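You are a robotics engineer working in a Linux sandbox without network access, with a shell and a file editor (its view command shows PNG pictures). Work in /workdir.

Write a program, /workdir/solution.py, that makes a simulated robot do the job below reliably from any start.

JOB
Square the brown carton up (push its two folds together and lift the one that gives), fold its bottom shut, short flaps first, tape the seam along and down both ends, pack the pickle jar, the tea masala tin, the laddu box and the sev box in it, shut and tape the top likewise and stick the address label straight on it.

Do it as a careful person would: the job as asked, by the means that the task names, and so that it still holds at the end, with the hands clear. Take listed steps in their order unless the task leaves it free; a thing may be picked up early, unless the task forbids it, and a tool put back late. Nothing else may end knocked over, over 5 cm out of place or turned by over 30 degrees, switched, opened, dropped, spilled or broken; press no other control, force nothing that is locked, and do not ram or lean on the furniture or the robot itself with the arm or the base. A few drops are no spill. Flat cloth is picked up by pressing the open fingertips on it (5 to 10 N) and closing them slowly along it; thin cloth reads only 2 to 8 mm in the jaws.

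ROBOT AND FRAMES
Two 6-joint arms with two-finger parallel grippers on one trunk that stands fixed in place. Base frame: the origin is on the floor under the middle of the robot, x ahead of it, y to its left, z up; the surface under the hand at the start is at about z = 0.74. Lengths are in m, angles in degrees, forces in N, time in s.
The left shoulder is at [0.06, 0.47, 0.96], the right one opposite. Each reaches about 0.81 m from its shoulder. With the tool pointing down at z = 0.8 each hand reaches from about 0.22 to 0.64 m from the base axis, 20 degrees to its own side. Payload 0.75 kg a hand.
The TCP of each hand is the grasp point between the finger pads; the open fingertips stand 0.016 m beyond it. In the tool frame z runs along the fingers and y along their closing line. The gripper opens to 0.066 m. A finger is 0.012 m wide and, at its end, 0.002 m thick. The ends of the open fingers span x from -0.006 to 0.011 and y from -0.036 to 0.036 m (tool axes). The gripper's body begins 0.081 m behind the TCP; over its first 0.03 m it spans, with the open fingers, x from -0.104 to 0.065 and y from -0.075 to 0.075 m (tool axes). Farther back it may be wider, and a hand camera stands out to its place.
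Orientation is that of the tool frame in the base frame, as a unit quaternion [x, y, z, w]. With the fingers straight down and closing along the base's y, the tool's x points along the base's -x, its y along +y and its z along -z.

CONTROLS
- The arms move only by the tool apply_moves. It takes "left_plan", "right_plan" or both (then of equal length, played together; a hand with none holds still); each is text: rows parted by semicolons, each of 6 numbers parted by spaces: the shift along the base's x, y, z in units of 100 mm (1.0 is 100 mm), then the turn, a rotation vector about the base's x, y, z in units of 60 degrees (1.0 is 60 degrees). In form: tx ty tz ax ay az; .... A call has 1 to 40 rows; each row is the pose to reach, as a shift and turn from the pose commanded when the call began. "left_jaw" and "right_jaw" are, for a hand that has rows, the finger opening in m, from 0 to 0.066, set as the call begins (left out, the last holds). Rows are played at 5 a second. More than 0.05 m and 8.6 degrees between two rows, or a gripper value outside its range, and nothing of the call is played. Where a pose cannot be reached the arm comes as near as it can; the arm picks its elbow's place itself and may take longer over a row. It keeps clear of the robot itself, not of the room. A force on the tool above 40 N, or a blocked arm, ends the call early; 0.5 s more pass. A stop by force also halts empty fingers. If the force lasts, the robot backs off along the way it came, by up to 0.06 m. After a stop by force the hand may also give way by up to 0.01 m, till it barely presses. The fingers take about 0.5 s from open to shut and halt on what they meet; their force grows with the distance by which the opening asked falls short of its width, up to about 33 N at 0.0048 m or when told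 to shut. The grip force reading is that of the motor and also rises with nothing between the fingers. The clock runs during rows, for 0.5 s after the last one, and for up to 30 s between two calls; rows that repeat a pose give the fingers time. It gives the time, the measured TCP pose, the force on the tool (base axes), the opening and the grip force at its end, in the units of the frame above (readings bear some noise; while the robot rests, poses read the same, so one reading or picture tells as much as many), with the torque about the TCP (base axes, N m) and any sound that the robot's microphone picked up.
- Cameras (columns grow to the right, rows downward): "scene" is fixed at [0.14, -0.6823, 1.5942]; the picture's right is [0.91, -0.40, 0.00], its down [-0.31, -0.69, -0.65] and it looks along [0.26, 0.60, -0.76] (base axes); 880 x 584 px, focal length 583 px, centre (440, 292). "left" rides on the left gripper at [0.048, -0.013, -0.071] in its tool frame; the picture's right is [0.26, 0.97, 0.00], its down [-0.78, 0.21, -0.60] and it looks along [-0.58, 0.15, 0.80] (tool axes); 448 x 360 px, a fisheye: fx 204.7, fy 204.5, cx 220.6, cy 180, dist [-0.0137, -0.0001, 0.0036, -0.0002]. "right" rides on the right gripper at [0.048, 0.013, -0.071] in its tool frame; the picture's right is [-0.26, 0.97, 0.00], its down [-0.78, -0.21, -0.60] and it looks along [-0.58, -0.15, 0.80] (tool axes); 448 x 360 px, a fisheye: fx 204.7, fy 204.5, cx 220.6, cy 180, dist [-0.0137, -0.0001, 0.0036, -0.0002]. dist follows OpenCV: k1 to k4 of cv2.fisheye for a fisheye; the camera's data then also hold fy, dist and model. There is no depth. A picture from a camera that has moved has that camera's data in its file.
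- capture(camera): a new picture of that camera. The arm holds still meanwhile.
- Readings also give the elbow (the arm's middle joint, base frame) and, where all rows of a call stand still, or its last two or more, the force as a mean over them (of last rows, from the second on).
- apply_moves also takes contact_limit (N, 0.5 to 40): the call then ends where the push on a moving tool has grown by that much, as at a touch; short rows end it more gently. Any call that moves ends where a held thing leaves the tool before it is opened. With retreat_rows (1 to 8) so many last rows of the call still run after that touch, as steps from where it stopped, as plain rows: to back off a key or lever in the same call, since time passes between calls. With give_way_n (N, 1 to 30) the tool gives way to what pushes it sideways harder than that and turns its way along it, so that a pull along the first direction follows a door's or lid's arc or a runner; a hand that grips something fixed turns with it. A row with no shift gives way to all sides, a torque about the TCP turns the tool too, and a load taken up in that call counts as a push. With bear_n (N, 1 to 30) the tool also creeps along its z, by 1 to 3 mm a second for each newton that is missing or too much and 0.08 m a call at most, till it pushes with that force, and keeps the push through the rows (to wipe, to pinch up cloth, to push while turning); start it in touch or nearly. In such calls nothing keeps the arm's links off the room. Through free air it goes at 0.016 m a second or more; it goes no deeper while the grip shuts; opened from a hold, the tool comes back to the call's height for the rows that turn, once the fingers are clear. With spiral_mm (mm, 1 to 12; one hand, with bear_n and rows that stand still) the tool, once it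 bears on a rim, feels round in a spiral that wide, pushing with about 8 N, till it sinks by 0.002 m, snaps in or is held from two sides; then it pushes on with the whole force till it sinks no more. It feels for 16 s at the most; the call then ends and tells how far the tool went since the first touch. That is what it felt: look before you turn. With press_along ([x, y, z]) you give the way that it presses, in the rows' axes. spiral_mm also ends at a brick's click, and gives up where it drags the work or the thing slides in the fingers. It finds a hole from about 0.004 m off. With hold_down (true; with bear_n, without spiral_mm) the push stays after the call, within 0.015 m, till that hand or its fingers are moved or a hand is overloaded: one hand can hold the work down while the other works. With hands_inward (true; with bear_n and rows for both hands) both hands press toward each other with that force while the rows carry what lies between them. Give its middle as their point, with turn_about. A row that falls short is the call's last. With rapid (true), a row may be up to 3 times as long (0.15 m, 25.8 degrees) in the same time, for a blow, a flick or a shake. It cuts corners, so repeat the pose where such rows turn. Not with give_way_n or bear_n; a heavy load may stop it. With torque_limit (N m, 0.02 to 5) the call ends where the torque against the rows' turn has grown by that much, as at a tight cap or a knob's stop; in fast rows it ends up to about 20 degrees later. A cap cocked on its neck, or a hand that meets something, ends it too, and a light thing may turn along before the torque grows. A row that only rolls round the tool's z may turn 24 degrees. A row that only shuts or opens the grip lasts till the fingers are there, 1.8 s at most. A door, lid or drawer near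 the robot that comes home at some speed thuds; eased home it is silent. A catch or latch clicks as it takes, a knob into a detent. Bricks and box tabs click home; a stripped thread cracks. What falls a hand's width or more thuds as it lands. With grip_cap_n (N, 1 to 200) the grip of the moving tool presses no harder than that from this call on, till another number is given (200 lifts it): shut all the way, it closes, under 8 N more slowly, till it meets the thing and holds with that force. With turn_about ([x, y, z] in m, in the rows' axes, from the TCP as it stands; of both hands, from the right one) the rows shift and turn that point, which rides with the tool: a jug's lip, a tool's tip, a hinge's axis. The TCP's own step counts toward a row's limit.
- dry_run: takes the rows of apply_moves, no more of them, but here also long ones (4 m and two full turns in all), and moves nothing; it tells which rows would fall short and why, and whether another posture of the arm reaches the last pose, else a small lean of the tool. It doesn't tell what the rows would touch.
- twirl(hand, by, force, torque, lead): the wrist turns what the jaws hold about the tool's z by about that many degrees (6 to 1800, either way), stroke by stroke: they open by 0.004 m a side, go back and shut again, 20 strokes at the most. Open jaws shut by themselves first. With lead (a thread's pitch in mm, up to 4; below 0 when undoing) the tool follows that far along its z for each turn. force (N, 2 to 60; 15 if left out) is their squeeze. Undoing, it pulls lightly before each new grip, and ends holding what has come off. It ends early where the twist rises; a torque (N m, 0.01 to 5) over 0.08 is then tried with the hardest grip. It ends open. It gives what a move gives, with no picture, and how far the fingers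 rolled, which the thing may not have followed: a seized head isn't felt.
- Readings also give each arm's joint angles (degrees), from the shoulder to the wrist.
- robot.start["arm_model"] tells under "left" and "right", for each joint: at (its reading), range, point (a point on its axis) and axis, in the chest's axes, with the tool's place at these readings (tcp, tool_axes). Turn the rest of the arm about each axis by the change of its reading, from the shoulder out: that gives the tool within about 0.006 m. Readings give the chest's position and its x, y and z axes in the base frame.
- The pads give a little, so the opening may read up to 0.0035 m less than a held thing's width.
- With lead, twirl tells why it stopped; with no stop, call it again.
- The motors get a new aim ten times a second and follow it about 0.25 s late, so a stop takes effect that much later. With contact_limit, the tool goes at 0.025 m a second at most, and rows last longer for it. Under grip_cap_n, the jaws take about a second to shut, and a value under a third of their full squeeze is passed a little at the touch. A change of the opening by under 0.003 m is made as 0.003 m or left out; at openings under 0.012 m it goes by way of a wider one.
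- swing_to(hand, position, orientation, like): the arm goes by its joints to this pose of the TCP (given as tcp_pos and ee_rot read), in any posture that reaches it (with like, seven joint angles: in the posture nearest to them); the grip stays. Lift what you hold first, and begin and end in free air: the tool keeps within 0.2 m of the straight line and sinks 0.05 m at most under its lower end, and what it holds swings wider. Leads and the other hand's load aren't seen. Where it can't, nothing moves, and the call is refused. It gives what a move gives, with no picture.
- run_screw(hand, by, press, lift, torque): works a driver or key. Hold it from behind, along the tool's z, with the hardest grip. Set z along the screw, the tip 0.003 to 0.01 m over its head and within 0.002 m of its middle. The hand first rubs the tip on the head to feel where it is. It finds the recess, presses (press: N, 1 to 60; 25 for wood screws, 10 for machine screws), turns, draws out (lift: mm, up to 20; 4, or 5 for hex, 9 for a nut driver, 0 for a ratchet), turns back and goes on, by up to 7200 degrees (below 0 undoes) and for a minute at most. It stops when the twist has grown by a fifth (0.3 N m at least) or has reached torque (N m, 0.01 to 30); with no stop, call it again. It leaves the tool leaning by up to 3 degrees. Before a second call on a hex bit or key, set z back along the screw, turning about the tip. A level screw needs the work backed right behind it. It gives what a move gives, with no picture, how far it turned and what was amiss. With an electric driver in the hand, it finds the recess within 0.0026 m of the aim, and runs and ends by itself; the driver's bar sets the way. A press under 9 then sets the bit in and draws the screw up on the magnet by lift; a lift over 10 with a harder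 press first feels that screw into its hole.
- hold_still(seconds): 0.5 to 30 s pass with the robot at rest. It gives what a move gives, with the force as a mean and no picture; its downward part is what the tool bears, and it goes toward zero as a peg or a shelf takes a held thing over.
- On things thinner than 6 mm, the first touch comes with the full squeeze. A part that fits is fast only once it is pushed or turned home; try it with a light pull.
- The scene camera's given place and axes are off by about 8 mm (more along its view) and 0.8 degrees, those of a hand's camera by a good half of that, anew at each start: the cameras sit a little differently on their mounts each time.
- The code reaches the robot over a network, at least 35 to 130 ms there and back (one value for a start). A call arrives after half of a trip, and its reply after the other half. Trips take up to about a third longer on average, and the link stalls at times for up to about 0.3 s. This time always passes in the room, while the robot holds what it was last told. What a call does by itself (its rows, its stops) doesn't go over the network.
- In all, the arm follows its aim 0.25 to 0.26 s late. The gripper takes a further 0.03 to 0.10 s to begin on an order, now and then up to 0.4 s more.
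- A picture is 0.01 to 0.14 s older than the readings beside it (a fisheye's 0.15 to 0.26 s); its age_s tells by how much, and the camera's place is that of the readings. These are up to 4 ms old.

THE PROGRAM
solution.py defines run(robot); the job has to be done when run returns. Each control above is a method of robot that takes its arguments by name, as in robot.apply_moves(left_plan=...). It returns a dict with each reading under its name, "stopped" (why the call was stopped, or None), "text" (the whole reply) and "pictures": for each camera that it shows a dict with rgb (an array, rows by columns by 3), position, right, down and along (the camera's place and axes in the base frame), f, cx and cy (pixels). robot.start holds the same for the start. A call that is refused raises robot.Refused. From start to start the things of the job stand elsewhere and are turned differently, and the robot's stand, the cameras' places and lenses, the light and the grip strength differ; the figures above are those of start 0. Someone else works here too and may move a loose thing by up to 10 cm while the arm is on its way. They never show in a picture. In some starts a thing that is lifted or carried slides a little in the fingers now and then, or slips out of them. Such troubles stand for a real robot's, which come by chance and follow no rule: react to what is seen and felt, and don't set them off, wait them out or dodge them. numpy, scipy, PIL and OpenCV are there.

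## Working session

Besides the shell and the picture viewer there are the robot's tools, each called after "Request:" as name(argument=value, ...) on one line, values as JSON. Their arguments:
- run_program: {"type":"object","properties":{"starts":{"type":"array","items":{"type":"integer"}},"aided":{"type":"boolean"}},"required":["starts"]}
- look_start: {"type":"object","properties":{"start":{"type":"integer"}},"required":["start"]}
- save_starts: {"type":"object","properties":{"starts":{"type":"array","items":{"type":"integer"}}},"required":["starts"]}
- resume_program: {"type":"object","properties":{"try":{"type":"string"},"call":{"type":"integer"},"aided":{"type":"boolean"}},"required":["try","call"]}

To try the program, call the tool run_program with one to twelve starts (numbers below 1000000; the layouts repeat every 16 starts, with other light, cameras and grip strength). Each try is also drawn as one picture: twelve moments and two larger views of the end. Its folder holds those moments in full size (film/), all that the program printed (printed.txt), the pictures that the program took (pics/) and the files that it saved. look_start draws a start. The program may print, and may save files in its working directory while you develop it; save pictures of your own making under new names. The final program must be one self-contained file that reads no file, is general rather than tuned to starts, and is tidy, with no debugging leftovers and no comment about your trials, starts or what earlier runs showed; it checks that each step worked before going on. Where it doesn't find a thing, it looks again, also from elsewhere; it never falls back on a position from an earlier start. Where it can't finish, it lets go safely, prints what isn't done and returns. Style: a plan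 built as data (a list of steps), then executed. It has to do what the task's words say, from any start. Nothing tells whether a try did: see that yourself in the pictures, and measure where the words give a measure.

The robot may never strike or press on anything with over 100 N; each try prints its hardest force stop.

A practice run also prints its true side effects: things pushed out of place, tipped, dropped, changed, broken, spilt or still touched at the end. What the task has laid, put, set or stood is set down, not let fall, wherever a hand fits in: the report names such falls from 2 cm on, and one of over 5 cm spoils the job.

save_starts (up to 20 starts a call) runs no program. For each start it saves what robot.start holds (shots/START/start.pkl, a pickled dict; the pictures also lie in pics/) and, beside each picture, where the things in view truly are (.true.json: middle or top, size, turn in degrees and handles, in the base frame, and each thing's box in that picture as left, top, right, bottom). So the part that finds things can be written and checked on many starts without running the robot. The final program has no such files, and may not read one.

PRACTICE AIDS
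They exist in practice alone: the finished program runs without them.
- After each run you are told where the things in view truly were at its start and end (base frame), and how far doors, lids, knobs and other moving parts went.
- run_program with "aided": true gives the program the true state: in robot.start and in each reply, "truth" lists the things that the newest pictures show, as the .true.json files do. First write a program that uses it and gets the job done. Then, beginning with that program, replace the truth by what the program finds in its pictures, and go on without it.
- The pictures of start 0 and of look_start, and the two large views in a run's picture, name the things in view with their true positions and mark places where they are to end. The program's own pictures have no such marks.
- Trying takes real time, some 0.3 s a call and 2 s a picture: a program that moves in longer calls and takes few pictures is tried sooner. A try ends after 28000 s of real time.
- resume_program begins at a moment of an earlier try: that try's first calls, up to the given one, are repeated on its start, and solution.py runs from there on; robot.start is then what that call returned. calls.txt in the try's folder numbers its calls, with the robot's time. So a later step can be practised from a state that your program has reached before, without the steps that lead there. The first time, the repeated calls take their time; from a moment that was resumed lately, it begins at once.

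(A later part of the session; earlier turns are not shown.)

```bash
cd /workdir; echo "### 14"; sed -n '/^== 4 /,$p' runs/081_start14/log.txt | grep -v "vantage" | cut -c1-200 | sed -n '1,80p' | grep -v "^   mv 1[01]\|^   mv 9" ; echo "### 12";  sed -n '/^== 9 /,/^== 12/p' runs/081_start12/log.txt | grep -v "vantage\| mv \|hugging" | cut -c1-200
```

```text
### 14
== 4 clear the place for taping the bottom [110] sim 187 real 519
  station [  0.38  -0.09 -35.  ] -0.0096 rough -0.0096 lift -0.0096
  station [  0.39  -0.15 -38.  ] 0.0052 rough 0.0052 lift 0.006
  spare [ 0.66 -0.38  0.77] 30 0.0153 from [ 0.563 -0.207  0.77 ] top [[ 0.29 -0.58]] [[ 0.92 -0.1 ]]
  find [116] tape gun [ 678. -254.] 7.4 q0.72 0.3s err [9. 6.] 0.4
  draw 0.0149 5
  find [118] tape gun [ 678. -255.] 7.6 q0.79 0.1s err [9. 5.] 0.6
   mv 120 ('r', [-1, 3, 1, 0, 0, 0], [-3, -1, 1])
   mv 121 ('r', [1, 0, 0, 0, 0, 0], [-3, -3, 3])
   mv 122 ('r', [-2, -4, -12, -1, 1, 0], [4, 3, -7])
   mv 124 ('r', [-1, 5, 2, 1, 0, 0], [1, -1, -3])
  held [125] tape gun [ 6. -0.  0. -1. -0. -0.] q0.71 true [-9. -1. -2.  0. -1. -0.]
  grip [-5.9 -0.7 -1.7  0.8 -4.7  0.3] 0.71 0.0217
   mv 126 ('r', [-1, -3, 0, 0, 0, -1], [2, -1, -3])
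   mv 127 ('r', [3, 3, 4, 0, -1, 0], [-4, -1, 1])
   mv 128 ('r', [2, 3, 4, 0, 0, 1], [0, 0, 0])
   mv 129 ('r', [3, 5, 6, 1, -1, 0], [2, -1, -3])
  find [130] tape gun [ 786. -372.] 30.2 q0.80 0.2s err [12.  8.] 0.2
== 5 bring the carton to the tape gun for its bottom [130] sim 240 real 645
  station [  0.39  -0.15 -38.  ] 0.0052 rough 0.0052 lift 0.006
  choose carrying -0.0021 [((-0.0021), (30, 1, -0.015, 0.016), '<2 L1 joints [41. 40. 29. 20. 88. 42.]..[ 58.  54.  54.  30. 109. 109.]>'), ((0.0189), (0, -1, 0, 0.016), '')]
   mv 131 ('l', [1, 0, -2, 1, 0, 0], [-7, 5, -2]) ('r', [4, -3, -1, 0, 2, 0], [-4, -4, -1])
  track [133] (378 10 -88.4 th87.5 n-3 f3 l0 r0 R0) q0.45 0.2s true (377 6 -89.9 th89.5 n0 f0 l1 r1 R0)
   mv 134 ('l', [-1, 0, 0, 0, 0, 0], [7, -6, 2]) ('r', [0, 1, 2, 0, 0, 0], [4, 5, 2])
   mv 135 ('l', [0, 0, 2, 0, 0, 0], [7, -5, 0]) ('r', [-1, -3, -1, 0, 0, 0], [3, 4, 1])
   mv 136 ('l', [-2, -1, 0, 0, 0, 0], [6, -7, 0]) ('r', [0, 0, 0, 0, 0, 0], [0, 2, 0])
   mv 137 ('l', [1, 2, 1, 0, -1, 0], [-2, 5, 4]) ('r', [0, 3, 0, 0, 2, 0], [0, 2, 6])
   mv 138 ('l', [2, 2, 2, 1, -1, 0], [-2, 6, -1]) ('r', [0, 3, 0, 0, 2, 0], [0, 0, 0])
   mv 139 ('l', [2, 1, -6, 1, 0, 0], [5, -8, 1]) ('r', [2, 1, 2, 0, 1, 0], [0, 0, -2])
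   mv 140 ('l', [0, 1, 1, 1, 1, -1], [4, -7, 3]) ('r', [-1, 1, 4, 0, 0, 0], [4, 2, 1])
  track [142] (394 -146 -37.2 th85.7 n-3 f6 l-3 r0 R0) q0.63 0.9s true (385 -151 -39.4 th87.8 n0 f0 l-1 r-1 R0)
== 6 fold the bottom's short flaps [142] sim 265 real 700
  choose push_flaps 0.0094 [((0.0096), ((138.51558765226955), 25, 0, 225), ''), ((0.0094), ((-41.48441234773045), 25, 0, 135), '')]
   mv 143 ('l', [-2, -2, 2, 0, -1, -1], [2, -7, 2]) ('r', [1, -2, -6, 0, 1, -1], [-8, -2, -2])
  track [145] (395 -146 -38.8 th85.7 n-3 f6 l-3 r0 R0) q0.50 0.2s true (384 -151 -39.4 th87.8 n0 f0 l-1 r-1 R0)
   mv 146 ('l', [3, 0, 13, -2, -1, 0], [3, -10, 5]) ('r', [-4, 6, 9, 1, 0, 0], [-1, 2, 11])
   mv 148 ('l', [-1, 0, -3, 0, 0, 0], [4, -8, 1]) ('r', [1, 0, -1, 0, 0, 0], [-6, -3, -2])
   mv 149 ('l', [3, 0, 2, 0, 1, 1], [0, 0, 2]) ('r', [-1, 2, 6, -1, 0, 0], [3, 2, 1])
  track [151] (393 -148 -36.6 th87.6 n-3 f3 l66 r78 R0) q0.60 1.3s true (387 -153 -38.7 th87.2 n-0 f-1 l72 r78 R0)
== 7 fold the bottom's long flaps [151] sim 286 real 741
  choose fold_long_flaps 0.0002 [((0.0177), (-68, 1, -0.088, 0.022), ''), ((0.0002), (24, 10, 1, -0.02), '<4 L0@2 ball38 far flap>')]
   mv 152 ('l', [-2, 2, 1, 1, 0, -1], [0, -1, 2]) ('r', [0, -1, -3, -2, 1, 0], [-3, -2, -1])
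  track [154] (391 -145 -37.0 th87.6 n-3 f3 l66 r78 R0) q0.44 0.2s true (386 -153 -38.7 th87.2 n-0 f-1 l72 r78 R0)
   mv 155 ('l', [1, -1, -1, 0, 0, 0], [-2, 4, 0])
   mv 156 ('l', [0, 0, 0, 0, 0, 0], [-2, 4, 0])
   mv 157 ('r', [-3, 2, 3, 0, 0, 0], [-1, 2, 4])
   mv 158 ('l', [1, 1, 3, -1, 1, 0], [0, 4, 3])
   mv 159 ('r', [-3, 1, 1, 0, 0, 0], [-1, 0, -3])
  choose push_long_flap right 0.0196 (0.035, (-126.61898931593825), 5, 15, 180) 
   mv 160 ('r', [1, 0, 2, -1, 1, 0], [-2, -2, 0])
   mv 161 ('r', [3, 1, 8, 1, -1, 0], [2, -2, 22])
   mv 162 ('l', [1, 0, 0, 0, 0, 0], [2, -4, -2])
   mv 163 ('l', [-1, 0, 2, 0, 0, 0], [1, -5, -2])
  choose push_long_flap left 0.0144 (-0.045, (53.381010684061756), 35, 45, 315) 
   mv 164 ('l', [0, 0, -2, 1, 1, 1], [-3, 4, -1])
   mv 165 ('l', [4, 1, 11, -1, 0, 0], [1, -2, 7])
   mv 167 ('l', [1, 1, -1, 0, 0, 0], [4, -5, -2]) ('r', [1, -2, -1, 0, 0, 0], [0, 0, -3])
   mv 168 ('l', [0, -1, 2, 0, 0, 0], [-3, 6, -2]) ('r', [0, 0, 1, 0, 0, 0], [2, 3, 1])
  track [170] (407 -148 -35.2 th88.3 n36 f51 l87 r90 R0) q0.60 1.3s true (400 -150 -35.4 th89.9 n52 f51 l87 r87 R0)
!! [170] attempt 0 Failure("the long flaps don't stay folded") [('fold_long_flaps', 1909)]
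  (again)
   mv 172 ('l', [0, 0, 0, 0, 0, 0], [-3, 3, -1]) ('r', [0, 0, 0, 0, 0, 0], [2, 2, 1])
   mv 173 ('l', [2, -1, 0, 0, 0, 0], [-1, 0, -2]) ('r', [0, 2, 0, 0, 0, 0], [0, 0, -2])
   mv 174 ('l', [-2, 2, 10, -1, 0, -1], [4, 0, 1])
   mv 175 ('r', [-1, 1, 1, 0, 0, 0], [0, -1, 0])
   mv 176 ('l', [1, -1, -10, 1, 0, 1], [-3, 4, -2]) ('r', [0, 0, -2, 0, 0, 0], [-2, -3, -2])
  track [178] (407 -148 -34.7 th89.4 n51 f51 l84 r90 R0) q0.61 1.3s true (400 -150 -35.3 th89.9 n52 f51 l87 r87 R0)
  choose fold_long_flaps -0.0087 [((0.0042), (-68, 1, -0.088, 0.022), ''), ((-0.0087), (24, 0, -1, 0), '<-8 L0@2 ball12 far flap>')]
!! [178] attempt 1 Failure('the hands have no room') [('fold_long_flaps', 1885), ('choose_pair', 513)]
  (again)
   mv 180 ('l', [0, 0, 0, 0, 0, 0], [-2, 3, 1]) ('r', [0, 0, 0, 0, 0, 0], [-2, -2, -1])
   mv 181 ('l', [1, -1, 1, 0, 0, 0], [0, 0, -2]) ('r', [1, -2, 0, 0, 0, 0], [0, 1, -1])
   mv 182 ('l', [-3, 0, 8, -1, -1, 0], [3, -2, 0])
   mv 183 ('r', [0, 1, 3, 0, 0, 0], [4, 1, 0])
   mv 184 ('l', [1, 0, -8, 1, 0, 0], [-5, 5, -2]) ('r', [0, 2, -3, 0, 0, 0], [-4, -2, -2])
### 12
== 9 tip the carton over [252] sim 557 real 1346
  shove (346 -78 -32.8 th90.0 n90 f90 l90 r90 R0) 0.0091
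  choose shove right 0.013 ((-122.75559758019347), 35, 25, 180) 
  track [258] (343 -79 -33.2 th90.0 n90 f90 l90 r90 R0) q0.63 0.3s true (346 -81 -33.5 th89.7 n90 f90 l90 r90 R0)
  track [261] (340 -75 -33.8 th90.0 n90 f90 l90 r90 R0) q0.53 0.2s true (346 -81 -33.5 th89.7 n90 f90 l90 r90 R0)
  track [269] (440 -1 -89.5 th90.2 n0 f0 l0 r0 R90) q0.77 0.2s true (446 -6 -90.1 th90.3 n1 f1 l1 r-0 R90)
== 10 stand it on its bottom [269] sim 600 real 1431
  choose carrying 0.0099 [((0.0114), (40, 1, 0, 0.007), ''), ((0.0099), (-40, -1, 0.015, 0.016), '')]
  choose carrying 0.0099 [((0.0114), (40, 1, 0, 0.007), ''), ((0.0099), (-40, -1, 0.015, 0.016), '')]
  track [272] (873 186 -167.6 th90.2 n0 f0 l0 r0 R90) q0.53 0.3s true (446 -6 -90.0 th90.3 n1 f1 l1 r-0 R90)
!! [272] attempt 0 Failure('the carton has been moved') [('stand_up', 1692), ('carry', 1669), ('mind_carton', 1293)]
  (again)
  track [280] (441 -1 -89.5 th90.2 n0 f0 l0 r0 R90) q0.76 0.2s true (446 -6 -90.0 th90.3 n1 f1 l1 r-0 R90)
  choose carrying 0.01 [((0.0114), (40, 1, 0, 0.007), ''), ((0.01), (-40, -1, 0.015, 0.016), '')]
  choose carrying 0.01 [((0.0114), (40, 1, 0, 0.007), ''), ((0.01), (-40, -1, 0.015, 0.016), '')]
  track [283] (873 199 -168.7 th90.2 n0 f0 l0 r0 R90) q0.60 0.3s true (446 -6 -90.0 th90.3 n1 f1 l1 r-0 R90)
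!! [283] attempt 1 Failure('the carton has been moved') [('stand_up', 1692), ('carry', 1669), ('mind_carton', 1293)]
  (again)
  track [291] (440 -1 -89.4 th90.4 n0 f0 l0 r0 R90) q0.78 0.2s true (446 -6 -90.0 th90.3 n1 f1 l1 r-0 R90)
  choose carrying 0.01 [((0.0115), (40, 1, 0, 0.007), ''), ((0.01), (-40, -1, 0.015, 0.016), '')]
  choose carrying 0.01 [((0.0115), (40, 1, 0, 0.007), ''), ((0.01), (-40, -1, 0.015, 0.016), '')]
  track [294] (873 188 -169.2 th90.4 n0 f0 l0 r0 R90) q0.57 0.3s true (446 -6 -90.0 th90.3 n1 f1 l1 r-0 R90)
!! [294] attempt 2 Failure('the carton has been moved') [('stand_up', 1692), ('carry', 1669), ('mind_carton', 1293)]
  (again)
  track [302] (441 -1 -89.4 th90.5 n0 f0 l0 r0 R90) q0.78 0.2s true (446 -6 -90.0 th90.3 n1 f1 l1 r-0 R90)
  choose carrying 0.0101 [((0.0116), (40, 1, 0, 0.007), ''), ((0.0101), (-40, -1, 0.015, 0.016), '')]
  choose carrying 0.0101 [((0.0116), (40, 1, 0, 0.007), ''), ((0.0101), (-40, -1, 0.015, 0.016), '')]
  track [305] (871 205 -161.1 th90.5 n0 f0 l0 r0 R90) q0.62 0.3s true (446 -6 -90.0 th90.3 n1 f1 l1 r-0 R90)
  track [314] (379 10 -90.3 th90.0 n-3 f3 l0 r0 R0) q0.68 1.2s true (383 7 -90.8 th90.3 n1 f1 l0 r1 R0)
== 11 spread the short flaps [314] sim 700 real 1601
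  choose push_flaps 0.019 [((0.0193), ((89.64821225743519), 20, -30, 225), ''), ((0.019), ((-90.35178774256481), 0, 0, 180), '')]
  track [317] (379 10 -90.0 th90.0 n-3 f3 l0 r0 R0) q0.62 0.2s true (383 7 -90.8 th90.3 n1 f1 l0 r1 R0)
  track [323] (378 -62 -91.1 th89.1 n0 f3 l-36 r-3 R0) q0.67 1.5s true (381 -66 -91.7 th90.3 n1 f1 l-25 r-4 R0)
!! [323] attempt 0 Failure("the flaps don't stay spread") [('spread_flaps', 1844)]
  (again)
  track [331] (378 -63 -91.4 th92.6 n-3 f3 l-30 r0 R0) q0.69 1.2s true (381 -66 -91.7 th90.3 n1 f1 l-25 r-4 R0)
  choose push_flaps 0.019 [((0.019), ((91.26997849154665), 30, -30, 270), ''), ((0.019), ((-88.73002150845335), -10, 0, 180), '')]
  track [334] (377 -65 -92.2 th92.6 n-3 f3 l-30 r0 R0) q0.49 0.2s true (381 -66 -91.7 th90.3 n1 f1 l-25 r-4 R0)
  track [340] (381 -126 -89.0 th88.2 n-3 f3 l-27 r-3 R0) q0.76 1.2s true (383 -129 -89.6 th90.3 n1 f1 l-26 r-4 R0)
!! [340] attempt 1 Failure("the flaps don't stay spread") [('spread_flaps', 1844)]
  (again)
  track [348] (381 -126 -89.8 th91.6 n0 f3 l-24 r-3 R0) q0.73 1.5s true (383 -129 -89.6 th90.3 n1 f1 l-26 r-4 R0)
  choose push_flaps 0.0186 [((0.0196), ((91.83023554643823), 20, 0, 225), ''), ((0.0186), ((-88.16976445356175), 0, 0, 180), '')]
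  track [351] (380 -125 -89.7 th91.6 n0 f3 l-24 r-3 R0) q0.63 0.2s true (383 -129 -89.6 th90.3 n1 f1 l-26 r-4 R0)
  track [357] (381 -176 -88.2 th88.1 n0 f3 l-27 r-3 R0) q0.74 1.2s true (383 -180 -88.2 th90.3 n1 f1 l-26 r-3 R0)
== 12 spread the long flaps [357] sim 778 real 1739
```

```bash
cd /workdir; cp -r src old/src_081; wc -l src/*; cat src/z_plan.py
```

```text
   246 src/a_base.py
   111 src/b_arm.py
   289 src/c_rig.py
   150 src/d_sight.py
   134 src/e_flat.py
   123 src/f_carton.py
    86 src/g_things.py
   213 src/h_job.py
   266 src/i_square.py
   162 src/j_carry.py
   129 src/k_flaps.py
   265 src/l_tape.py
   206 src/m_pack.py
    88 src/z_plan.py
  2468 total


# ---------------------------------------------------------------- the plan

def close_end(end):
    return [(f"clear the place for taping the {end}", clear_station),
            (f"bring the carton to the tape gun for its {end}", bring_to_tape),
            (f"fold the {end}'s short flaps", fold_short_flaps),
            (f"fold the {end}'s long flaps", fold_long_flaps),
            (f"tape the {end}", tape_seam)]


PLAN = [("find the flat carton", calibrate),
        ("find the other things", survey),
        ("square the carton up", square_up),
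        ("stand it bottom up", stand_up),
        *close_end("bottom"),
        ("tip the carton over", tip_over),
        ("stand it on its bottom", stand_up),
        ("spread the short flaps", spread_flaps, "left", "right"),
        ("spread the long flaps", spread_flaps, "far", "near"),
        *[(f"pack the {name}", pack, name) for name in GOODS],
        ("see that all is packed", check_packing),
        ("raise the long flaps", raise_flaps, "far", "near"),
        ("raise the short flaps", raise_flaps, "left", "right"),
        *close_end("top"),
        ("put the tape gun back", return_gun),
        ("stick the label on", stick_label),
        ("press the label down", smooth_label),
        ("take the hands away", Job.park, *HANDS)]


def withdraw(job):
    """Lets go of the carton, puts back what the hands hold and takes them clear of everything."""
    job.wait(1.5)
    for hand in HANDS:
        job.sync(hand)
    for hand, (name, _) in list(job.held.items()):
        if name != LABEL and job.width(hand) < 0.012:
            job.note_let_go(hand)
            job.note_thing(name, job.places[name])
    empty = [hand for hand in HANDS if hand not in job.held]
    pinching = [hand for hand in empty if 0.0012 < job.width(hand) < 0.008]
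    if empty:
        job.move(jaws={hand: 0.03 if hand in pinching else job.width(hand) + 0.012 for hand in empty}, rest=3, grip_cap_n=200)
    if pinching:
        with suppress(Failure):
            job.move(**{hand: job.goal(hand).ahead(-0.04) for hand in pinching}, speed=0.06)
    job.back_off(*HANDS)
    if "left" in job.held:
        put_back(job)
    job.park("left")
    if job.holds(GUN):
        put_gun_back(job)
    job.park("right")


def carry_out(job, step, *arguments):
    """Does a step, starting afresh if it fails. Returns what stood in the way in the end, if anything."""
    for job.attempt in range(5):
        try:
            if job.attempt:
                withdraw(job)
                if job.carton:
                    job.look()
            step(job, *arguments)
            return None
        except Exception as failure:
            LOG(*troubled(job, failure))
            trouble = failure
    return trouble


def give_up(job, trouble, index):
    for _ in range(3):
        with suppress(Exception):
            withdraw(job)
            break
    print(f"Stopped, as {trouble}. Not done:", "; ".join(words for words, *_ in PLAN[index:]))


def run(robot):
    job = Job(robot)
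    for index, (_, *step) in enumerate(PLAN):
        trouble = carry_out(job, *step)
        if trouble:
            return give_up(job, trouble, index)
    print("The carton is packed, taped and labelled.")
```

```bash
cd /workdir; cat src/l_tape.py
```

```text
# ---------------------------------------------------------------- taping

# The gun's frame lies on its roller's axis, x toward its nose. In the hand its nose sinks till its tail finds a rest.
GUN_GRIP = tool(vec(-0.19, 0.034, -0.004), turn(Y, -48) @ -Z, -Y)
SUNK_GRIP = GUN_GRIP.turned(Y, -5).shifted(-0.003 * Z)
GUN_ROLL = vec(-0.11, 0.06, 0)
GUN_BALLS = np.array([(0, 0, z, 0.014) for z in (-0.014, 0.014)] + [(-0.037, 0.005, z, 0.022) for z in (-0.008, 0.008)]
                     + [(-0.11 + 0.028 * c, 0.06 + 0.028 * s, 0, 0.031) for c, s in map(cos_sin, range(0, 360, 60))]
                     + [(x, 0.005, -0.015, 0.018) for x in (-0.07, -0.1, -0.13, -0.16)]
                     + [(x, 0.034, 0, 0.017) for x in (-0.18, -0.215, -0.25, -0.284)])

# Where the roller is sent, along the seam and above the hinges, and the gun's lean. What lies inside the carton gives the push.
TO_FIRST_END = ((0.14, -0.042, -12),)
UP_FIRST_END = ((0.12, -0.042, -12), (0.078, -0.042, -12), (0.078, -0.049, -12), (0.078, 0.0, -12), (0.122, -0.008, -10))
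ONTO_SEAM = ((0.125, 0.024, -3), (0.092, 0.024, 3), (0.09, -0.008, 4), (0.04, -0.008, 6))
ALONG_SEAM = ((0.0, -0.008, 8), (-0.05, -0.009, 10), (-0.1, -0.009, 12))
ROUND_LAST_EDGE = ((-0.1, 0.026, 20), (-0.12, 0.026, 45), (-0.138, 0.018, 60), (-0.135, -0.011, 65), (-0.106, -0.011, 65),
                   (-0.096, 0.005, 65), (-0.135, -0.002, 65))
DOWN_LAST_END = ((-0.135, -0.02, 65), (-0.096, -0.02, 65), (-0.096, -0.042, 65))
CUT = ((-0.098, -0.045, 52), (-0.098, -0.048, 42), (-0.1, -0.05, 34), (-0.15, -0.05, 42))

# How far the carton may slide along the base's x, and turn, while its flaps are folded.
DRIFTS = ((0.006, -1), (0.014, 4))


def gun_way(carton, stops, grip):
    poses = []
    for x, z, lean in stops:
        nose = turn(Y, -lean) @ -Z
        poses.append(carton.top @ Pose((x, 0, z), np.column_stack([nose, np.cross(-Y, nose), -Y])) @ grip)
    return poses


def pressing(carton, x, y, heights, *form):
    """A hand's way down onto a point of the carton's top."""
    return [tips_at(carton.top @ vec(x, y, z), attitude(*form)) for z in heights]


def lift_to_spare(pose):
    """How far the right shoulder is from giving way under the arm and the gun, reckoned as a length."""
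    weights = np.array([pose.ahead(-HAND_LENGTH).p, pose @ (SUNK_GRIP.inv() @ GUN_ROLL)])
    return 0.6 * (0.528 - np.linalg.norm((weights - shoulder("right"))[:, :2], axis=1) @ (0.64, 0.36))


def room_with_gun(job, legs):
    job.load["right"], load = carried(SUNK_GRIP, GUN_BALLS), job.load["right"]
    room = job.room("right", legs)
    job.load["right"] = load
    return min(room, *(lift_to_spare(pose) for leg in legs for pose in leg.poses))


def drawn_gun(job, place):
    """The room that the hand has at the gun's handle, and the place to which its jaws turn the gun for that."""
    def legs(hand, yaw):
        return [Leg([place.turned(Z, yaw, place @ GUN_ROLL) @ GUN_GRIP], 0.062, ignore=(GUN, "table"))]
    room, (yaw,) = job.ranked("right", [(yaw,) for yaw in range(-10, 11, 5)], legs, lambda yaw: 5e-4 * abs(yaw))[0]
    return room, place.turned(Z, yaw, place @ GUN_ROLL)


def gun_leg(place):
    """The hand's way as it lays the gun down at a place."""
    return Leg([(place @ GUN_GRIP).shifted(0.07 * Z), place @ GUN_GRIP], 0.062, ignore=(GUN, "table"))


def station(job):
    """Where the gun can best be led over the carton's seam and down both ends: the room for that, and the carton there."""
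    stops = TO_FIRST_END + ONTO_SEAM[::3] + ALONG_SEAM[2:] + ROUND_LAST_EDGE[1:3] + DOWN_LAST_END[::2] + CUT[2:]

    def legs(carton):
        return [Leg(gun_way(carton.but(x=carton.x + shift, yaw=carton.yaw + yaw), stops, SUNK_GRIP), 0.022, ignore=PANELS + (GUN,))
                for shift, yaw in DRIFTS]

    def roughly(carton):
        lift = min(lift_to_spare(pose) for leg in legs(carton) for pose in leg.poses)
        reach = job.ease("left", [pinch(carton.but(lift=0.015), "left", 30, 1, -0.015)])[1]
        return min(job.carton_room(carton) + 0.008, lift, reach + 0.006, 0.013)

    def room(carton):
        with job.supposing(carton):
            at_gun = drawn_gun(job, job.places[GUN])[0] + 0.005 if GUN in job.solids else AMPLE
            return min(roughly(carton), at_gun, room_with_gun(job, legs(carton)))
    places = product(np.arange(0.36, 0.44, 0.01), np.arange(-0.16, -0.04, 0.01), range(-41, -28, 3))
    cartons = sorted((job.carton.but(x=x, y=y, yaw=yaw, left=0.0, right=0.0) for x, y, yaw in places), key=roughly)[-100:]
    best = max(cartons, key=lambda carton: room(carton) + 0.02 * (carton.y - carton.x))
    LOG('  station', np.round(best[:3], 3), round(room(best), 4), 'rough', round(roughly(best), 4), 'lift', round(min(lift_to_spare(pose) for leg in legs(best) for pose in leg.poses), 4))
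    return room(best), best


def spare_spot(job):
    """A place on the bare table, as near as may be, where the gun can lie for the while."""
    top = find_table_top(job.scan("right"))
    place = job.places[GUN]

    def worth(spot):
        on_table = min(cv2.pointPolygonTest(top, point[:2].tolist(), True) for point in spot @ GUN_BALLS[:, :3])
        room = min(on_table, job.gaps(carried(spot.inv(), GUN_BALLS)[None], ignore=(GUN, "table"))[0])
        return (min(room, room_with_gun(job, [gun_leg(spot)])) if room > 0.005 else room - 0.1) - np.dot(spot.gap(place), (0.008, 5e-5))
    spot = max((flat_pose(x, y, yaw, place.p[2]) @ Pose(-GUN_ROLL) for x, y, yaw in product(
        np.arange(0.42, 0.72, 0.02), np.arange(-0.62, -0.24, 0.01), range(-30, 31, 10))), key=worth)
    LOG('  spare', (spot @ GUN_ROLL).round(3), round(heading(spot.R[:, 0])), round(worth(spot), 4), 'from', (place @ GUN_ROLL).round(3), 'top', top.min(0).round(2), top.max(0).round(2))
    return spot if worth(spot) > 0 else None


def clear_station(job):
    """Lays the gun aside for the while, if it lies where the carton has to stand for taping."""
    room = station(job)[0]
    if room > 0.008:
        return
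    solids = job.solids.pop(GUN)
    room_without, carton = station(job)
    job.solids[GUN] = solids
    if room_without > room + 0.003:
        with job.supposing(job.carton, carton):
            spot = spare_spot(job)
        if spot:
            take_gun(job)
            job.gun_home, job.gun_rest = job.gun_home or job.gun_rest, spot
            put_gun_back(job)


def return_gun(job):
    """Brings the gun back if it was laid aside, once the carton is out of its way."""
    if job.gun_home:
        balls = np.r_[carried(job.gun_home.inv(), GUN_BALLS), job.sweep("right", gun_leg(job.gun_home))[-1]][None]
        make_room(job, lambda: job.gaps(balls, ignore=set(job.solids) - set(PANELS))[0] - 0.008)
        job.gun_rest = job.gun_home
        put_gun_back(job)


def bring_to_tape(job):
    carry(job, station(job)[1])


def take_gun(job):
    found = job.find(GUN)
    room, place = drawn_gun(job, found)
    LOG('  draw', round(room, 4), round(place.gap(found)[1]))
    if room < CRAMPED:
        raise Failure("the hand has no room at the gun")
    job.travel(right=(place @ GUN_GRIP).shifted(0.07 * Z), jaws={"right": 0.062}, rest=2)
    place = job.confirm(GUN) @ found.inv() @ place
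    grip = place @ GUN_GRIP
    job.move(right=grip.shifted(0.03 * Z), rest=1)
    job.move(right=grip, speed=0.05, rest=1)
    job.move(jaws={"right": 0.0}, rest=5, free=False)
    if not 0.017 < job.width("right") < 0.027:
        raise Failure("the gun's handle was missed")
    job.gun_rest = job.gun_rest or place
    job.note_held("right", GUN, SUNK_GRIP, GUN_BALLS)
    job.move(right=grip.shifted(0.07 * Z), speed=0.06, rest=2)


def gun_in_hand(job):
    """The tool's pose in the frame of the gun that it holds, as its camera shows it."""
    expected = job.pose("right") @ job.held["right"][1].inv()
    pose, quality = find_held(job.view("right"), GUN, expected, GUN_GRIP.p, vec(0.008, 0.002, 0.006, 0.02, 0.06, 0.01))
    if job.width("right") < 0.015:
        raise Failure("the gun has slipped out of the hand")
    if quality > 0.4:
        job.note_held("right", GUN, pose.inv() @ job.pose("right"), GUN_BALLS)
    LOG('  grip', (GUN_GRIP.to(job.held["right"][1]) * np.repeat([1000, 57.3], 3)).round(1), round(quality, 2), job.width("right"))
    return job.held["right"][1]


def put_gun_back(job):
    """Lays the gun where it is to rest, and takes it up again if it comes to lie elsewhere."""
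    home = job.gun_rest
    for _ in range(3):
        if not job.holds(GUN):
            take_gun(job)
        job.travel(right=(home @ GUN_GRIP).shifted(0.06 * Z), speed=0.15, spin=30, rest=2)
        grip = home @ Pose((gun_in_hand(job).p[0], *GUN_GRIP.p[1:]), GUN_GRIP.R)
        job.move(right=grip.shifted(0.03 * Z), speed=0.05, rest=1)
        with suppress(Slipped):
            job.move(right=grip, speed=0.025, rest=1, free=False)
        job.move(jaws={"right": 0.055}, rest=3)
        job.note_let_go("right")
        job.move(right=grip.shifted(0.08 * Z), rest=2)
        place, quality = find_thing([job.view("right")], GUN, home)
        job.note_thing(GUN, place if quality > 0.4 else job.find(GUN))
        place = job.places[GUN]
        if np.linalg.norm(place @ GUN_ROLL - home @ GUN_ROLL) < 0.02 and place.gap(home)[1] < 10:
            job.gun_rest = None
            return
    raise Failure("the gun won't lie where it is put")


def tape_seam(job):
    """Lays one strip up one end, along the seam and down the other end, while the left hand holds the carton."""
    carton = job.carton
    shut = carton.shut()

    def lead(stops, free=False):
        job.move(right=gun_way(carton, stops, job.held["right"][1]), speed=0.05, spin=20, rest=1, free=free)

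    def sweep(stops):
        return job.sweep("right", Leg(gun_way(carton, stops, job.held["right"][1]), 0.022))
    take_gun(job)
    job.travel(right=gun_way(carton, TO_FIRST_END, gun_in_hand(job))[0], speed=0.15, spin=30, rest=2)
    gun_in_hand(job)

    def hold(hand, x, *form):
        return [Leg(pressing(carton, x, 0, (0.075, 0.03, 0.0), *form), 0.066, PANELS, FLAPS)]
    forms = attitudes(-carton.top.R[:, 0], (20, 30, 40, 50), [0], (0, 180))
    x, *form = job.choose("left", [(x, *form) for x in (-0.01, -0.03) for form in forms], hold,
                          beside=sweep(UP_FIRST_END[-2:] + ONTO_SEAM))
    holding = pressing(carton, x, 0, (0.075, 0.03, -0.012), *form)
    job.travel(left=holding[0], jaws={"left": 0.066}, rest=1)
    job.move(left=holding[1:], speed=0.05, rest=1, free=False)
    job.note_carton(shut)
    lead(TO_FIRST_END, free=True)
    lead(UP_FIRST_END)
    lead(ONTO_SEAM)

    def anchor(hand, x, *form):
        down = pressing(carton, x, 0.052, [0.006], *form)[0]
        return [Leg([down.ahead(-0.05), down], 0.04, PANELS)]
    forms = product(carton.yaw + np.arange(60, 121, 15), (25, 35, 45, 55), [0], (0, 180))
    x, *form = job.choose("left", [(x, *form) for form in forms for x in (-0.04, 0.0, 0.04)], anchor,
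                          beside=sweep(ONTO_SEAM[-1:] + ALONG_SEAM + ROUND_LAST_EDGE[1::2] + CUT[2:3]))
    anchoring = anchor("left", x, *form)[0].poses
    job.move(left=holding[1], speed=0.06)
    job.travel(left=anchoring[0], jaws={"left": 0.04}, speed=0.15)
    job.move(left=[anchoring[1].shifted(0.006 * Z), anchoring[1].shifted(-0.016 * Z)], speed=0.05, rest=1, free=False)
    for stops in (ALONG_SEAM, ROUND_LAST_EDGE, DOWN_LAST_END, CUT):
        lead(stops)
    job.move(left=anchoring[::-1], speed=0.06)
    job.park("left")
    job.back_off("right")
    put_gun_back(job)
    job.look(shut)
    bare = bare_spots(job)
    if len(bare) > min(job.attempt, 2) or any(abs(spot) < 0.15 for spot in bare):
        job.note_carton(carton.but(x=job.carton.x, y=job.carton.y, yaw=job.carton.yaw))
        raise Failure("the tape has gaps")


def tape_contrast(view, carton, spot):
    """How clearly a picture shows tape at a distance from the seam's middle; NaN if it doesn't show the spot."""
    down = max(abs(spot) - LENGTH / 2 - BOARD, 0)
    middle = carton.top @ vec(spot - np.sign(spot) * down, 0, BOARD / 2 - down)
    along, across, up = carton.top.R.T
    along, normal = (up, np.sign(spot) * along) if down else (along, up)
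    offsets = np.array([(-0.038, -0.032), (-0.016, -0.01), (0.01, 0.016), (0.032, 0.038)])
    pixels = view.project(middle + offsets[..., None, None] * across + np.outer((-0.003, 0, 0.003), along))
    if unit(view.pose.p - middle) @ normal < 0.3 or not view.shows(pixels).all():
        return np.nan
    red, _, blue = (sample(view.rgb[..., i].astype(float), pixels).mean((1, 2)) for i in range(3))
    if blue[[0, 3]].max() > 215:
        return np.nan
    changes = [min(values[1] - values[0], values[2] - values[3]) for values in (np.log(red / (blue + 1)), np.log(blue + 1))]
    return max(changes)


def bare_spots(job):
    """The places along the seam and down the ends where pictures show card and none shows tape."""
    carton = job.carton
    views = job.views + [job.peek(hand, carton.top @ vec(end * 0.109, 0, -0.02), carton.yaw + swing, 38, 0.2)
                         for hand, end, swing in (("left", -1, -15), ("right", 1, 140))]
    half = np.r_[np.arange(0.009, 0.1, 0.018), 0.121, 0.139, 0.158]
    contrasts = {spot: np.fmax.reduce([tape_contrast(view, carton, spot) for view in views]) for spot in np.r_[-half[::-1], half]}
    LOG('  tape', np.round(list(contrasts.values()), 2))
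    return [spot for spot, contrast in contrasts.items() if contrast < 0.06]
```

```bash
cd /workdir; cat src/j_carry.py
```

```text
# ---------------------------------------------------------------- carrying and turning the carton

# How far the carton may be shoved, and how far it turns on the way.
SHOVES = ((0.03, 0), (0.05, 0), (0.08, 0), (0.11, 0), (0.08, 15), (0.11, 22), (0.14, 28), (0.17, 35))


def pinch(carton, wall, slant, flip, along, depth=0.016, away=0.0):
    """The tool's pose with its pads on a flap, the hand slanting along the hinge. An away of 1 draws it off the flap."""
    return carton.flap(wall) @ tool(vec(along, 0, FLAP - depth), turn(Y, slant) @ -Z, Y * flip).ahead(-away * (0.024 + 1.3 * depth))


def lifted(start, end, lift):
    return [start.toward(end, share).but(lift=lift * min(1, 8 * share, 8 * (1 - share))) for share in np.linspace(0, 1, 17)]


def free_spot(job, carton, xs, ys):
    """The carton at that one of the places where it has room, the first of each being the handiest."""
    return max((carton.but(x=x, y=y) for x, y in product(xs, ys)),
               key=lambda c: min(job.carton_room(c), 0.02) - 0.2 * np.hypot(c.x - xs[0], c.y - ys[0]))


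def lying_spot(job, carton):
    return free_spot(job, carton.but(yaw=-90.0), (0.435, 0.45), (0.0, 0.02, -0.02, 0.04, -0.04))


def carrying(job, end):
    """The room that the hands have to carry the carton by its short flaps, their grips and the carton's way."""
    start = job.carton
    way = [start.toward(start.but(left=0.0, right=0.0), share) for share in (0, 0.33, 0.67)]
    way += lifted(start.but(left=0.0, right=0.0), end.but(left=0.0, right=0.0), 0.015)

    def legs(hand, *option):
        poses = [pinch(carton, hand, *option) for carton in way[:1] + way[3::2]]
        return [Leg([pinch(start, hand, *option, 1), poses[0]], 0.03, [hand + " flap"]), Leg(poses, 0.0, ignore=PANELS)]
    options = product(range(-60, 61, 10), (1, -1), (-0.03, -0.015, 0, 0.015, 0.03), (0.016, 0.007)[:1 + bool(start.roll)])
    return *job.best_pair(options, legs, lambda slant, flip, along, depth: 0.1 * abs(along) + 0.3 * (0.016 - depth)), way


def carry(job, end):
    """Takes the carton by its two short flaps and sets it down elsewhere."""
    start = job.carton
    room, grips, way = carrying(job, end)
    if room < CRAMPED:
        raise Failure("the hands have no room to carry the carton")

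    def hands(carton, away=0.0):
        return {hand: pinch(carton, hand, *grips[hand], away) for hand in HANDS}
    job.travel(**hands(start, 1), jaws=dict.fromkeys(HANDS, 0.034), rest=2)
    job.mind_carton()
    job.move(**hands(start, 0.8), speed=0.06, rest=1)
    job.move(**hands(start), speed=0.05, rest=1)
    job.move(jaws=dict.fromkeys(HANDS, 0.0), rest=4, free=False)
    if min(map(job.width, HANDS)) < 0.0012:
        raise Failure("a short flap was missed")
    job.guesses.append(way[-1])
    job.move(**{hand: [hands(carton)[hand] for carton in way] for hand in HANDS}, speed=0.08, spin=25, rest=1, free=False)
    job.note_carton(way[-1])
    job.move(jaws=dict.fromkeys(HANDS, 0.03), rest=3)
    job.back_off(*HANDS)
    carton = job.look(way[-1], start)
    if carton.roll != end.roll or carton.pose.gap(way[-1].pose)[0] > 0.025 or abs(carton.yaw - end.yaw) > 10:
        raise Failure("the carton isn't where it was to be set")


def stand_up(job):
    """Stands the carton, working end up, clear of the goods and yet with all of it in the left arm's reach."""
    y = np.clip(min(job.places[name].p[1] for name in GOODS) - 0.225, -0.03, 0.01)
    x = min(0.375, 0.39 + 1.7 * y)
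    end = free_spot(job, job.carton.but(roll=0.0, yaw=-90.0), (x, x - 0.015, x + 0.015), (y, y - 0.02, y + 0.02))
    if job.carton.roll and carrying(job, end)[0] < 0.003:
        carry(job, lying_spot(job, job.carton))
    carry(job, end)


def hug(carton, hand, splay, slant, flip, gap):
    """The tool's pose with open jaws astride a near upright edge, the edge of one pad on the end wall."""
    near = -X * SIDE[hand]
    c, s = cos_sin(splay)
    along = -(Y * s + near * c) * cos_sin(slant)[0] - Z * cos_sin(slant)[1]
    pose = tool(near * 0.041 + Y * (BOARD / 2 + gap) + Z * 0.008, along, (near * s - Y * c) * flip)
    return carton.panel(hand) @ pose @ Pose((0.006 * np.sign(pose.R[1, 0]), 0.033 * flip, -0.016))


def hugging(job):
    """The room that the hands have to take the carton between them and lay it down, their grips and the carton's way."""
    start = job.carton
    way = lifted(start, lying_spot(job, start.but(roll=-90.0)), 0.008)

    def legs(hand, *option):
        return [Leg([hug(start, hand, *option, 0.008).ahead(-0.04), hug(start, hand, *option, 0)], 0.066, PANELS),
                Leg([hug(carton, hand, *option, -0.016) for carton in way[::2]], 0.066, ignore=PANELS)]
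    return *job.best_pair(product((45, 50, 55), range(20, 51, 5), (1, -1)), legs,
                          lambda splay, slant, flip: 1e-4 * (abs(splay - 55) + abs(slant - 35))), way


def shoved(carton, distance, yaw):
    """The carton's way as it is pushed toward its far side, along an arc."""
    way = [carton]
    for _ in range(4):
        x, y, _ = way[-1].but(yaw=way[-1].yaw + yaw / 8).pose @ (distance / 4 * Y)
        way.append(carton.but(x=x, y=y, yaw=way[-1].yaw + yaw / 4))
    return way


def shove(job, way):
    """Pushes the standing carton along a way by its near wall, with the open right hand."""
    start = way[0]

    def legs(hand, *form):
        first = tips_at(start.panel("near") @ vec(0, 0.007, min(0.02, TABLE + 0.083 - start.pose.p[2])), attitude(*form))
        return [Leg([first.shifted(-0.02 * start.pose.R[:, 1])], 0.066),
                Leg([carton.pose @ start.pose.inv() @ first for carton in way], 0.066, ignore=PANELS)]
    forms = attitudes(-start.pose.R[:, 1], (25, 35, 45), (-25, 0, 25), (0, 180))
    form = job.choose("right", forms, legs, lambda azimuth, lean, sway, roll: 2e-4 * abs(sway))
    (before,), poses = (leg.poses for leg in legs("right", *form))
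    job.travel(right=before, jaws={"right": 0.066}, rest=1)
    job.move(right=poses, speed=0.05, spin=15, rest=1)
    job.note_carton(way[-1])
    job.back_off("right")
    job.look(way[-1], way[2])


def make_room(job, room):
    """Shoves the carton on, if need be, till the room that is asked for is there."""
    def worth(way):
        with job.supposing(way[-1]):
            return min(room(), job.carton_room(way[-1]), 0.01) - 0.03 * way[0].pose.gap(way[-1].pose)[0]
    for _ in range(3):
        if room() > 0.004:
            return
        way = max((shoved(job.carton, distance, yaw) for distance, yaw in SHOVES), key=worth)
        LOG('  shove', fmt(way[-1]), round(worth(way), 4))
        if worth(way) < room():
            return
        shove(job, way)


def tip_over(job):
    """Takes the carton between both hands and lays it down, its taped end away from the robot."""
    if job.carton.roll:
        return
    make_room(job, lambda: hugging(job)[0])
    room, grips, way = hugging(job)
    if room < CRAMPED:
        raise Failure("the hands have no room to tip the carton over")
    start, end = way[0], way[-1]
    job.guesses += [end.flipped(), end.but(roll=0.0)]

    def hands(carton, gap, back=0.0):
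        return {hand: hug(carton, hand, *grips[hand], gap).ahead(-back) for hand in HANDS}
    job.travel(**hands(start, 0.008, 0.04), jaws=dict.fromkeys(HANDS, 0.066), rest=2)
    job.mind_carton()
    job.move(**hands(start, 0.008), speed=0.05, rest=1)
    job.move(**hands(start, -0.016), speed=0.03, rest=2, free=False)
    job.move(**{hand: [hands(carton, -0.016)[hand] for carton in way] for hand in HANDS}, speed=0.07, spin=25, rest=1, free=False)
    job.move(**hands(end, 0.008), speed=0.05)
    job.note_carton(end.flipped())
    job.back_off(*HANDS)
    if job.look(end.flipped(), start.toward(end.but(roll=0.0), 0.3)).roll == 0:
        raise Failure("the carton did not tip over")
```

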